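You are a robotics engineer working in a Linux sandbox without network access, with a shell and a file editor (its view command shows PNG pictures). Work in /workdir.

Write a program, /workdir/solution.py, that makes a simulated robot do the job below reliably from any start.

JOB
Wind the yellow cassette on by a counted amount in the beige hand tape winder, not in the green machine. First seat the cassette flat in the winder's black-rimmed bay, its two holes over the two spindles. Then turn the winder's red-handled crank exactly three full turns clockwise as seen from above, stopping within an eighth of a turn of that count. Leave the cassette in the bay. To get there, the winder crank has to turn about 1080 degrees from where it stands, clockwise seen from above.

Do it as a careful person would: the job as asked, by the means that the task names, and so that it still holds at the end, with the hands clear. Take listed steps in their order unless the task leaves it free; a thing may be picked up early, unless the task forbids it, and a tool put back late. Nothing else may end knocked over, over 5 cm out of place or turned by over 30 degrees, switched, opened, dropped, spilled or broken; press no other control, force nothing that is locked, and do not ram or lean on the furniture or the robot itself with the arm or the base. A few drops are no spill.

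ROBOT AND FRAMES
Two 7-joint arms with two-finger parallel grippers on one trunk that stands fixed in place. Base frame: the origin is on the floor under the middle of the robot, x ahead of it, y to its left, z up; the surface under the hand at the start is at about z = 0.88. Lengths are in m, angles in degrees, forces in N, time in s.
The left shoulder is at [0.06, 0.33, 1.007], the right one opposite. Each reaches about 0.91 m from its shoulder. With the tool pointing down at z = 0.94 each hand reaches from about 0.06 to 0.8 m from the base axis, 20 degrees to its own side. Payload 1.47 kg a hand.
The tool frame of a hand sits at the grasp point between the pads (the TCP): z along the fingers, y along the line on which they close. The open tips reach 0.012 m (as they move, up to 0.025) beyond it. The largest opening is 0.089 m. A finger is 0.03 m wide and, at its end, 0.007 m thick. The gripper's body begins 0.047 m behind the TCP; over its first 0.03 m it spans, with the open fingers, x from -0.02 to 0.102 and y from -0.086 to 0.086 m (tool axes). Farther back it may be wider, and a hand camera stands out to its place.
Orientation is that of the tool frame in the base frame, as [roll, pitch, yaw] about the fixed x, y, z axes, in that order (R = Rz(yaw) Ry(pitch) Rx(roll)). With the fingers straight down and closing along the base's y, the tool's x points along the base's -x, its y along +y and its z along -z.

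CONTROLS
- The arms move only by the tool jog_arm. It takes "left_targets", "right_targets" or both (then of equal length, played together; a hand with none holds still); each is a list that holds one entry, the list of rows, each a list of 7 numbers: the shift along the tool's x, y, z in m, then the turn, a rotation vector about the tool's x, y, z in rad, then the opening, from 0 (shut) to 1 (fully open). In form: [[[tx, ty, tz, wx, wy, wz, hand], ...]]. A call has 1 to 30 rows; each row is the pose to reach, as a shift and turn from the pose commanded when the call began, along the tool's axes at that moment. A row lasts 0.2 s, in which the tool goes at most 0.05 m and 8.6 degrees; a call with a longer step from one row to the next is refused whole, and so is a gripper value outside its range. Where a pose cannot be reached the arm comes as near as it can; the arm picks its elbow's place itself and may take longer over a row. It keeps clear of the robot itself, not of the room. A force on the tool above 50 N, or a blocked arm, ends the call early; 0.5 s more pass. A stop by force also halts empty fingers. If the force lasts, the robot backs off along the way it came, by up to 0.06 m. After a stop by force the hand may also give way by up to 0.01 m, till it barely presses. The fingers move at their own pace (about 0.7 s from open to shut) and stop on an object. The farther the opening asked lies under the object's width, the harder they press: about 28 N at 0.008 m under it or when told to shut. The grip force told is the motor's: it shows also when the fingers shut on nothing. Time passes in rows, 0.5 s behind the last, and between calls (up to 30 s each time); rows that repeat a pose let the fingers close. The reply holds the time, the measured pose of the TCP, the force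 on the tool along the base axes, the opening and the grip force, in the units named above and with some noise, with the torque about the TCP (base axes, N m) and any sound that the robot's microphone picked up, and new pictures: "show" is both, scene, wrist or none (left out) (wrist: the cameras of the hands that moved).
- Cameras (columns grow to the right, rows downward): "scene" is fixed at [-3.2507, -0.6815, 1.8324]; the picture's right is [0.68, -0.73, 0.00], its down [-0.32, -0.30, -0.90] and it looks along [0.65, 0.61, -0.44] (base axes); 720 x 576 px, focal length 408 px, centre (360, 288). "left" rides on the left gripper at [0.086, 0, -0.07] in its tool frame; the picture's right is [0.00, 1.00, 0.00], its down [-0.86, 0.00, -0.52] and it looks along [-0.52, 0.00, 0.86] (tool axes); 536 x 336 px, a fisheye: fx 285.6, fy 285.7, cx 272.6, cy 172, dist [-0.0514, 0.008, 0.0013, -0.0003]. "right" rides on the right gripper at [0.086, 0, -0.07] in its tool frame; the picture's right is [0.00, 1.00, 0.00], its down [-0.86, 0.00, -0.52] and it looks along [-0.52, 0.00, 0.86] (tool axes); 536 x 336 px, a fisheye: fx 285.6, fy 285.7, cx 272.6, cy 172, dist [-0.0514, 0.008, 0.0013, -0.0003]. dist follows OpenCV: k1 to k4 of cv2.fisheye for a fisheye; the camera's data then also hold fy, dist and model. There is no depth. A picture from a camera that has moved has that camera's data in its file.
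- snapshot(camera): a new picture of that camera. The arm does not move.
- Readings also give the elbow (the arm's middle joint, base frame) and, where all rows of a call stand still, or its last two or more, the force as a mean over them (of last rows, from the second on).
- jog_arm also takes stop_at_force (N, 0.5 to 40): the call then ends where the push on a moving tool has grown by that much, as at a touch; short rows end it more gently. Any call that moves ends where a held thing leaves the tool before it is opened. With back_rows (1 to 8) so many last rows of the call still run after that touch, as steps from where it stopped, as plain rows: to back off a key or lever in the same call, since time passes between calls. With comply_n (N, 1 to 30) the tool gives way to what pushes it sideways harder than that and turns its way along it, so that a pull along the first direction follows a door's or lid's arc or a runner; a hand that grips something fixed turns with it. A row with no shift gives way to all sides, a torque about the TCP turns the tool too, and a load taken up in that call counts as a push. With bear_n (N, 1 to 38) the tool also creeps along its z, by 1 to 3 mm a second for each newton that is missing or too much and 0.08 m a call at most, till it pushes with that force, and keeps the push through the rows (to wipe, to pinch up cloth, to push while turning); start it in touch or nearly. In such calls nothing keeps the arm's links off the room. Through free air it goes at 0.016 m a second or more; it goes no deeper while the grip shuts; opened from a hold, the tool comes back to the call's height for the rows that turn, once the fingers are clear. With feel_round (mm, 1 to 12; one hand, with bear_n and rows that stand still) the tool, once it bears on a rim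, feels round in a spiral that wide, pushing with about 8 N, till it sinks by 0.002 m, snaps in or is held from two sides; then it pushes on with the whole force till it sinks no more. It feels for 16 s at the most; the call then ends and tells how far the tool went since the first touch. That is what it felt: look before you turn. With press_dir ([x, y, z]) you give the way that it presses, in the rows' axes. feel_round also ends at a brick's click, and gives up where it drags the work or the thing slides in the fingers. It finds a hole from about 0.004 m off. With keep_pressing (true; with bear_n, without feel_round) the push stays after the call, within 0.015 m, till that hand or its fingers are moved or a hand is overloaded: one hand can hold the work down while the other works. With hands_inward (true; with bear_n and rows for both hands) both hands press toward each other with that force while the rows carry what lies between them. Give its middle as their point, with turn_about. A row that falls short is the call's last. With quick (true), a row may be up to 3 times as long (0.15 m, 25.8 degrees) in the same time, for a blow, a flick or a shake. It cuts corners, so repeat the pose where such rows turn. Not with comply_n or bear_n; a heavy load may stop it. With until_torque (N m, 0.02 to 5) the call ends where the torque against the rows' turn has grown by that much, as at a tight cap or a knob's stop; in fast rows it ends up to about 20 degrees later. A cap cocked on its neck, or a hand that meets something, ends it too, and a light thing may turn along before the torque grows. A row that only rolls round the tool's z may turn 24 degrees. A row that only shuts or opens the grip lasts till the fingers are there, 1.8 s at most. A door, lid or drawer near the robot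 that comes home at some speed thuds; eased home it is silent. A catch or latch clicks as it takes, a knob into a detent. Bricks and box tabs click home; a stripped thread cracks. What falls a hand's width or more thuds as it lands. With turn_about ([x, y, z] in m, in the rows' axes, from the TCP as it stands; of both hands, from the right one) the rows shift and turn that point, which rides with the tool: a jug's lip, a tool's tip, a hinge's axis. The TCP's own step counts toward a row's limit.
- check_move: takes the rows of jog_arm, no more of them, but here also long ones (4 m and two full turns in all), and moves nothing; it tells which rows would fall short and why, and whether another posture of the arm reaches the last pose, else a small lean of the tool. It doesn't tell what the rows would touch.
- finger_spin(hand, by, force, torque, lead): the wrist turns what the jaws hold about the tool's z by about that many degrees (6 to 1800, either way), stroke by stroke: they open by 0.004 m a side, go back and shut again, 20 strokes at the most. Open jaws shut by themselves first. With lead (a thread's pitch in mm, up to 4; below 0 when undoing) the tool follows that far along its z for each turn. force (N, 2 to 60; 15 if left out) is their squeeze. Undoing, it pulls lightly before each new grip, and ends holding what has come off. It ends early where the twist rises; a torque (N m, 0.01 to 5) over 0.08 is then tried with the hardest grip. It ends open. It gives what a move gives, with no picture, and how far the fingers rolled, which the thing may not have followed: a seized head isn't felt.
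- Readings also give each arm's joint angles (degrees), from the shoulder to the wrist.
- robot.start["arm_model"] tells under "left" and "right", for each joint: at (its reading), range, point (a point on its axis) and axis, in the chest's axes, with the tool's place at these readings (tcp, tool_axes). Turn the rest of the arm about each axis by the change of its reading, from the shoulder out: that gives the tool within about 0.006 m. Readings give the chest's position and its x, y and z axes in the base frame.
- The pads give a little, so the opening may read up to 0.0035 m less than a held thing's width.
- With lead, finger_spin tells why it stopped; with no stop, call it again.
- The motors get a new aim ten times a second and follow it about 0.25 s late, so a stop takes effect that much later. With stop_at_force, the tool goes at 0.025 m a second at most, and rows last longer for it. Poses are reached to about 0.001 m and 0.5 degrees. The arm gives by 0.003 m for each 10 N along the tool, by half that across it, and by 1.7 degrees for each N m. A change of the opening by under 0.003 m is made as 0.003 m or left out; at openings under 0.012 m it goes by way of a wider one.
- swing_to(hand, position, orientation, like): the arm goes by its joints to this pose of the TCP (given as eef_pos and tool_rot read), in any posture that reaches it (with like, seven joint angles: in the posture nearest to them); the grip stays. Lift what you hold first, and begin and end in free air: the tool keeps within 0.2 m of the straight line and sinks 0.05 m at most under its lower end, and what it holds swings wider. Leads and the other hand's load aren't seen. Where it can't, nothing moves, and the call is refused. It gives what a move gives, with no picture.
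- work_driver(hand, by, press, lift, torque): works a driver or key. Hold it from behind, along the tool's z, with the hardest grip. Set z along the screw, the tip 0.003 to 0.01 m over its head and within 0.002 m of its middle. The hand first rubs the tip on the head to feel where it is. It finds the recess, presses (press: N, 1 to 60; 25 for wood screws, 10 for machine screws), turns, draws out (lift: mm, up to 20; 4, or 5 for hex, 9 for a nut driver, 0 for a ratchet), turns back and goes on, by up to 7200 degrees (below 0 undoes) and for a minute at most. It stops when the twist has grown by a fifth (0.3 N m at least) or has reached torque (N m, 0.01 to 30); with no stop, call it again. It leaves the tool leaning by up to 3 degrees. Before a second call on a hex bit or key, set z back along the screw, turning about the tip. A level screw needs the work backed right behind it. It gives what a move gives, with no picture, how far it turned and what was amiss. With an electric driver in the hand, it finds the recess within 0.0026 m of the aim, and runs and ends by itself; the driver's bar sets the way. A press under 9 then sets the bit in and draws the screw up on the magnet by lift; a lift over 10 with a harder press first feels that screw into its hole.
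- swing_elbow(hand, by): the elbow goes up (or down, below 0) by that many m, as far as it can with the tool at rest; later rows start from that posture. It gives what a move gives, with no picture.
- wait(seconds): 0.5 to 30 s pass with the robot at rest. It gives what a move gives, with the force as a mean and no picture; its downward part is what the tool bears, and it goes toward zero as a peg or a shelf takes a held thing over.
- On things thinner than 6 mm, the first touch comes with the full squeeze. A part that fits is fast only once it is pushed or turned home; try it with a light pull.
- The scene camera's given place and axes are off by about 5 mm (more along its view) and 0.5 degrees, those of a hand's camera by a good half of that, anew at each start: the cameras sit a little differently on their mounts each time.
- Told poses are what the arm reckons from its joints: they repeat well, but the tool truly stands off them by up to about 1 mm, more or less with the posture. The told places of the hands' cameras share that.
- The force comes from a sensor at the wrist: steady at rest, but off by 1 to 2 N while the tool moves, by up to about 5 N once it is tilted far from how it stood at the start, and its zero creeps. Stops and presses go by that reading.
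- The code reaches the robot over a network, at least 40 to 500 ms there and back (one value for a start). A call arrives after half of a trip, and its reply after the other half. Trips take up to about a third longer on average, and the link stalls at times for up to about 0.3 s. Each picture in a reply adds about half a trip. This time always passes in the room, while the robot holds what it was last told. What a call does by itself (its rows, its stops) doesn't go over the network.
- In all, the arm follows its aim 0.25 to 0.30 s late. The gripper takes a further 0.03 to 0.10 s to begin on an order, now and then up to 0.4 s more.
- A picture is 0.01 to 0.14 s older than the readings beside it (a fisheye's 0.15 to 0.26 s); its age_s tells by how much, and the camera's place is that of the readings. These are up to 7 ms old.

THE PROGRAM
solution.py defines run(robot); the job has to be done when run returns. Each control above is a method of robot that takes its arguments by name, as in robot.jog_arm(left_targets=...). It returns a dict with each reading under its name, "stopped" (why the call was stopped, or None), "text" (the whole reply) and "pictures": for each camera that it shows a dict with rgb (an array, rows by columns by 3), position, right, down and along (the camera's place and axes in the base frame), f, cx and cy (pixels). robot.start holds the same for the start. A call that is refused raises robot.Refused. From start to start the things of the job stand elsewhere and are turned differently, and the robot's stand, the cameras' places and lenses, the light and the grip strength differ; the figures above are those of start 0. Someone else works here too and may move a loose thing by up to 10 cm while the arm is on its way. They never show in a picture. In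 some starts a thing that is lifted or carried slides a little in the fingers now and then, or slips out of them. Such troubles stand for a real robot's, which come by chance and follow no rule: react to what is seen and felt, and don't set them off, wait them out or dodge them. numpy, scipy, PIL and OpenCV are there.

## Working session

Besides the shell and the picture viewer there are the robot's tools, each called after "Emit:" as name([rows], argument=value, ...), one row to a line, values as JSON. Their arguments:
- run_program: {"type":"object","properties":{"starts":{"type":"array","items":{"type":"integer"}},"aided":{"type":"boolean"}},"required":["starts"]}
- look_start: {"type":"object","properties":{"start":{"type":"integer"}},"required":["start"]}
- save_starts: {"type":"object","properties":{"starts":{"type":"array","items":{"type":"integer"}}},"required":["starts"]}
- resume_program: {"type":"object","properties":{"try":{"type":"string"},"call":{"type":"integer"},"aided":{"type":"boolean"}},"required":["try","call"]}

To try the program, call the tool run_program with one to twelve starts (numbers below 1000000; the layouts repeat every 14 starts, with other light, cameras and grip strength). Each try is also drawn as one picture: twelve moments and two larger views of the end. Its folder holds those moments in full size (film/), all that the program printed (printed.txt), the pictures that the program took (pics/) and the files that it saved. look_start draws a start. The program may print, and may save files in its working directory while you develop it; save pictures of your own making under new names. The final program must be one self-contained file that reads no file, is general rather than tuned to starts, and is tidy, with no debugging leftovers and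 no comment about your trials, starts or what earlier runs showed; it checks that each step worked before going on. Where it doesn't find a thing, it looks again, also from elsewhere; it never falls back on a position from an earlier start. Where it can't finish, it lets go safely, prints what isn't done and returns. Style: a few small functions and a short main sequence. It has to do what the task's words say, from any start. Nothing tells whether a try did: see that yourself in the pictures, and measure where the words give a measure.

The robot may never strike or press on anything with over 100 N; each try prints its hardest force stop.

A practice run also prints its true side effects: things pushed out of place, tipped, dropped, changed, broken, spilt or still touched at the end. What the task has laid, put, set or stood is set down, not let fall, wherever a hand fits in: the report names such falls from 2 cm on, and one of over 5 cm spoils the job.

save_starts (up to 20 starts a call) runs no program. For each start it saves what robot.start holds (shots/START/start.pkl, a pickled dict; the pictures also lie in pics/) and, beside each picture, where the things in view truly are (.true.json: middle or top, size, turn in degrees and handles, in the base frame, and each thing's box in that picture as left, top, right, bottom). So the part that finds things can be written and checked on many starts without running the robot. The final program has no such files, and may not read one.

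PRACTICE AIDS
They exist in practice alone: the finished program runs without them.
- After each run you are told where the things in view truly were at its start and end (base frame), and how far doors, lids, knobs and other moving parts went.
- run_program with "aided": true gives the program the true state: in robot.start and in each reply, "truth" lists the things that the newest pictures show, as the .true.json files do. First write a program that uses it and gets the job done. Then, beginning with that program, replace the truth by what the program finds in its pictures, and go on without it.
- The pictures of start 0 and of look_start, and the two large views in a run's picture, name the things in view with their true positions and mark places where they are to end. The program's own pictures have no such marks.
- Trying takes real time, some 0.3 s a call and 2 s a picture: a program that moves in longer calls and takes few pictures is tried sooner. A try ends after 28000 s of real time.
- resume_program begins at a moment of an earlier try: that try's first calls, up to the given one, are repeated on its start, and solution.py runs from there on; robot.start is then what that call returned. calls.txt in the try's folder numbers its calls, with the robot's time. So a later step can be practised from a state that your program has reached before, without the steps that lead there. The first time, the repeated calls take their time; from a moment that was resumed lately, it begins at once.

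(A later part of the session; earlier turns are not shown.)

View /workdir/sh_a.png

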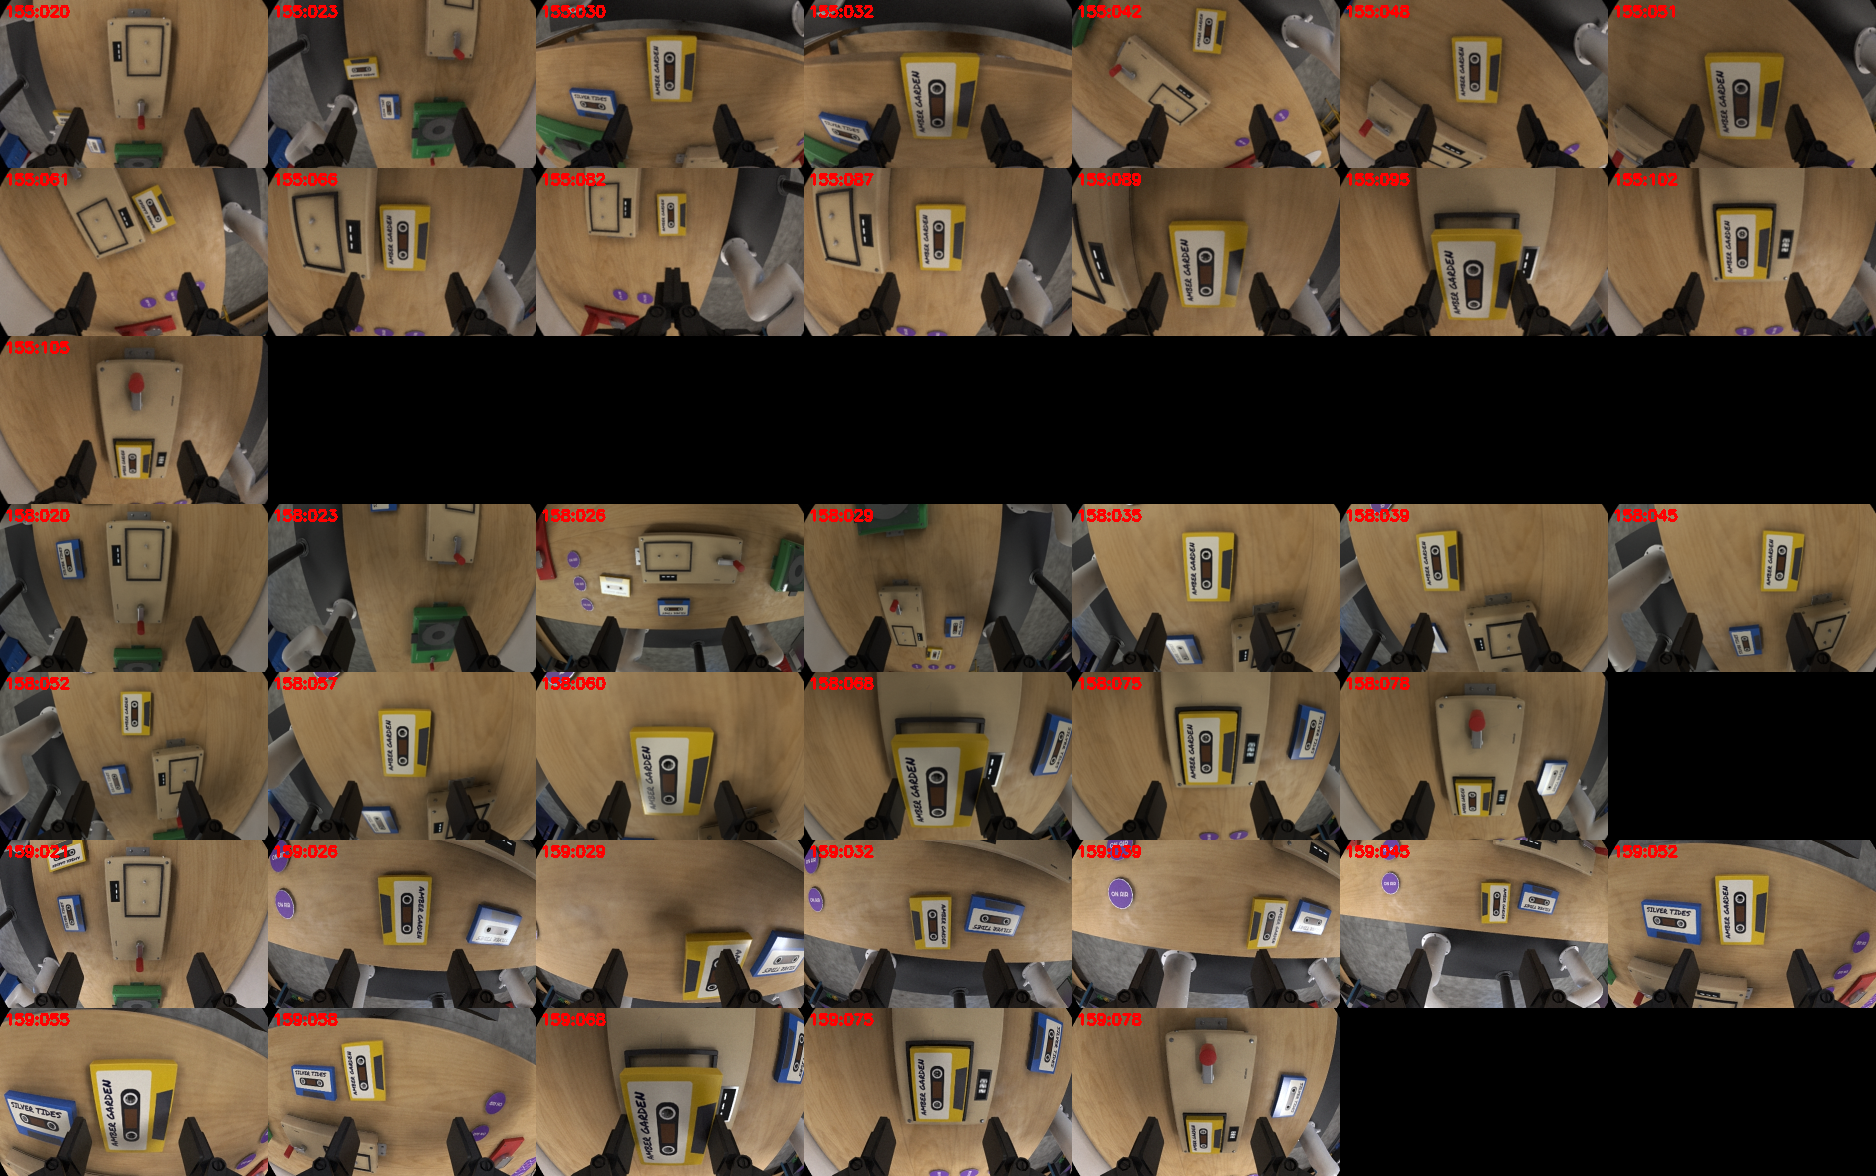

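View /workdir/sh_b.png

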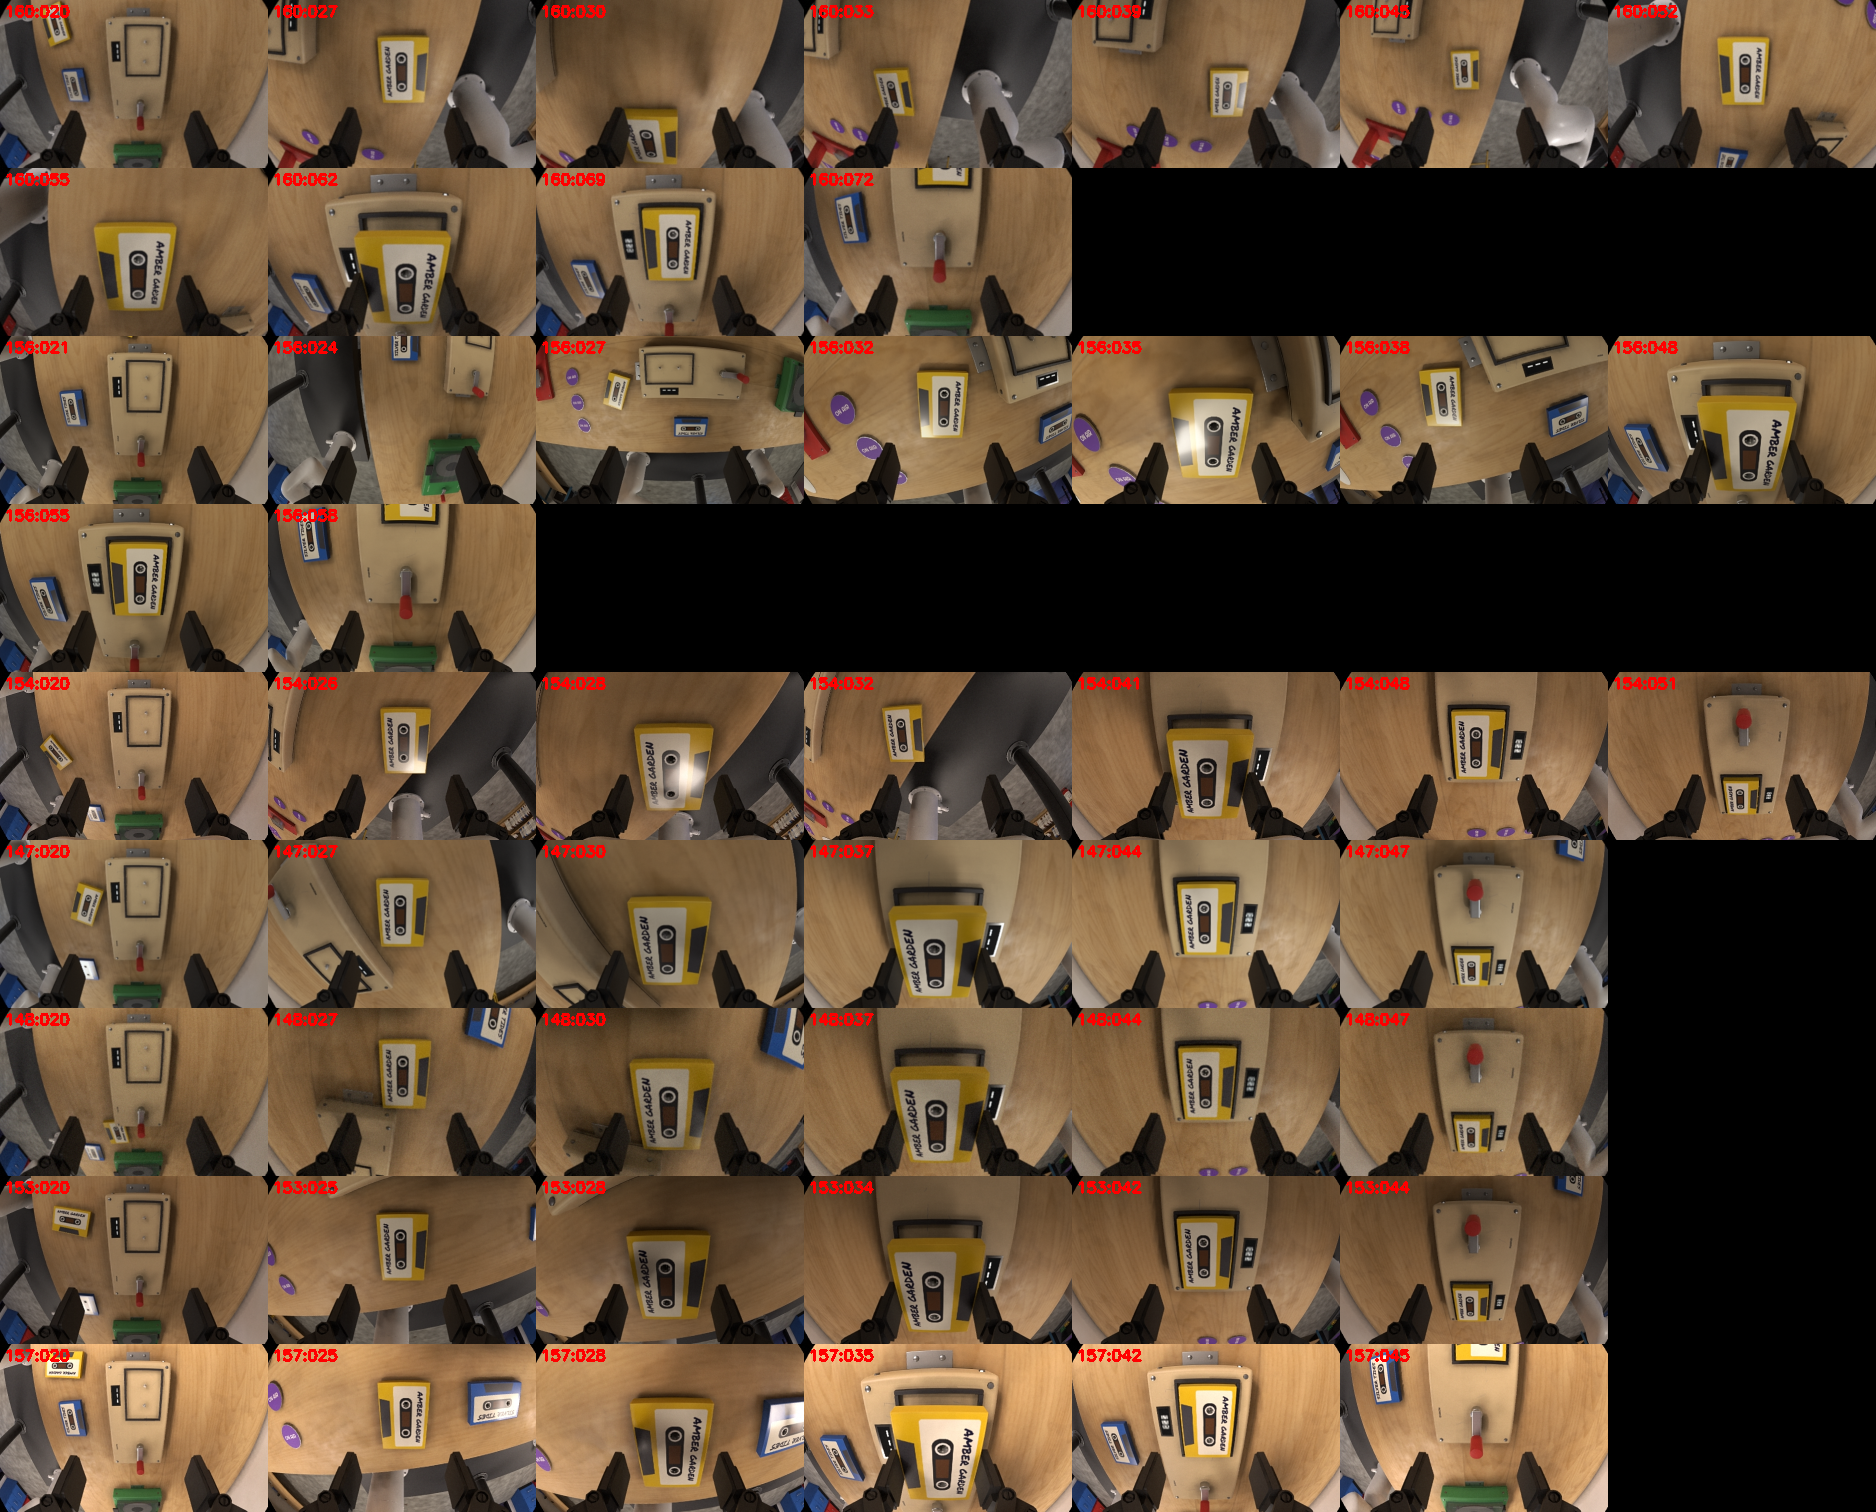

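View /workdir/runs/034_start155/film.png

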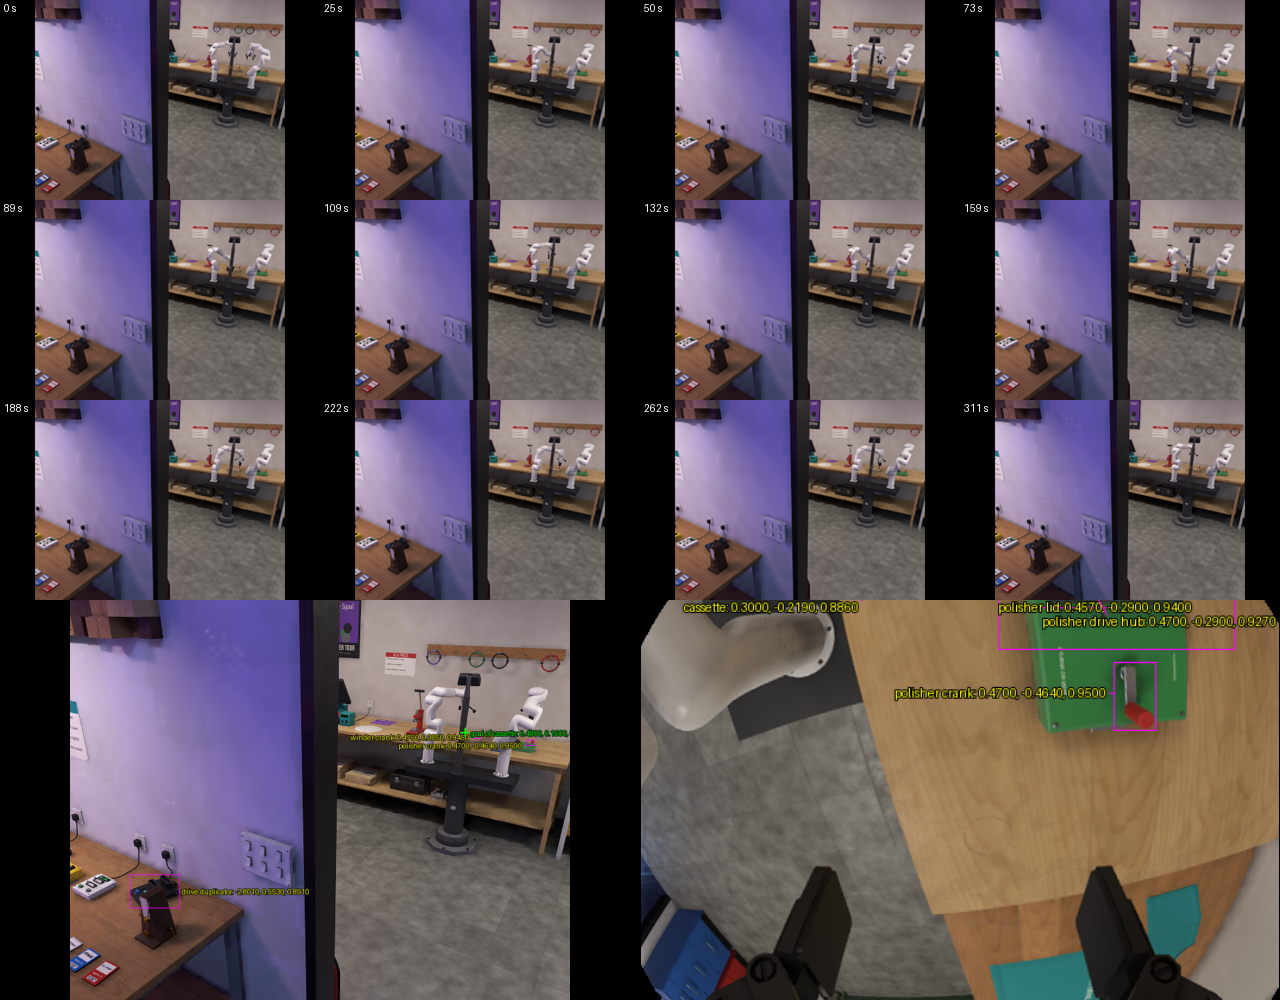

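```bash
cd /workdir && for r in 033_start149 033_start150 034_start155; do echo "== $r"; python3 - runs/$r/calls.txt <<'E'
import sys
t0=0;out=[]
for l in open(sys.argv[1]):
    n,t,_,k=l.split()[:4]; t=float(t)
    out.append('|S|\n' if k=='snapshot' else f'{t-t0:.1f}'); t0=t
print(' '.join(out[15:-52]))
E
done; grep -n "open(\|DEBUG\|truth" solution.py; md5sum solution.py
```

```text
== 033_start149
|S|
 3.0 4.5 1.0 |S|
 4.1 |S|
 1.8 1.3 |S|
 1.5 1.7 1.8 1.3 |S|
 1.4 1.7 1.8 1.4 |S|
 2.6 1.9 1.0 |S|
 4.1 |S|
 1.8 1.3 |S|
 1.5 1.7 4.6 1.3 1.4 1.7 1.2 1.4 1.7 |S|
 2.6 1.8 1.0 |S|
 4.1 |S|
 4.8 1.3 1.4 2.4 1.2 1.5 1.6 |S|
 2.6 3.6 3.4 1.1 |S|
 4.0 |S|
 4.9 1.2 1.3 1.3 1.4 1.6 |S|
 2.9 1.8 1.0 |S|
 4.1 |S|
 4.9 1.2 1.5 2.8 |S|
 1.4 4.1 1.3 1.2 1.5 |S|
 2.1 |S|
 1.5 3.3 3.0 1.2 1.2 3.4 3.1 1.2
== 033_start150
|S|
 6.1 |S|
 7.0 |S|
 7.6 |S|
 3.0 5.3 1.1 |S|
 1.5 1.4 |S|
 1.7 1.3 1.5 1.3 |S|
 1.6 1.4 1.5 1.5 |S|
 2.8 1.9 1.1 |S|
 4.2 |S|
 2.0 1.4 |S|
 1.6 1.7 4.8 1.5 1.7 1.6 1.5 1.8 |S|
 3.0 2.1 1.1 |S|
 4.2 |S|
 2.0 1.5 |S|
 1.6 1.7 1.9 1.4 |S|
 1.6 1.7 2.0 1.5 |S|
 3.0 2.1 1.2 |S|
 4.3 |S|
 2.0 1.5 |S|
 1.6 1.7 5.0 1.6 1.5 4.7 1.3 1.6 1.8 |S|
 3.4 4.0 3.7 |S|
 4.1 |S|
 5.1 1.5 1.1 1.7 |S|
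 1.5 4.2 1.3 1.4 1.5 |S|
 2.2 |S|
 1.6 1.3 1.3 1.6 3.4 4.0 2.1
== 034_start155
|S|
 8.0 |S|
 3.7 4.6 4.5 1.2 |S|
 4.4 |S|
 5.2 1.4 1.7 3.2 1.4 1.7 1.8 |S|
 3.3 2.1 1.3 |S|
 4.5 |S|
 5.3 1.6 1.8 2.4 1.5 1.6 1.8 |S|
 3.4 2.0 1.2 |S|
 4.1 3.9 1.4 1.9 1.2 4.0 3.3 3.8 1.4 1.7 1.6 |S|
 4.0 2.0 1.2 |S|
 4.4 |S|
 5.2 2.2 1.6 3.3 |S|
 1.6 4.2 1.5 1.5 1.6 |S|
 2.4 |S|
 1.8 3.4 3.4 1.6 1.6 3.5 3.4 1.5
a3a1e4729346f0a4c146b339e4fdcef2  solution.py
```

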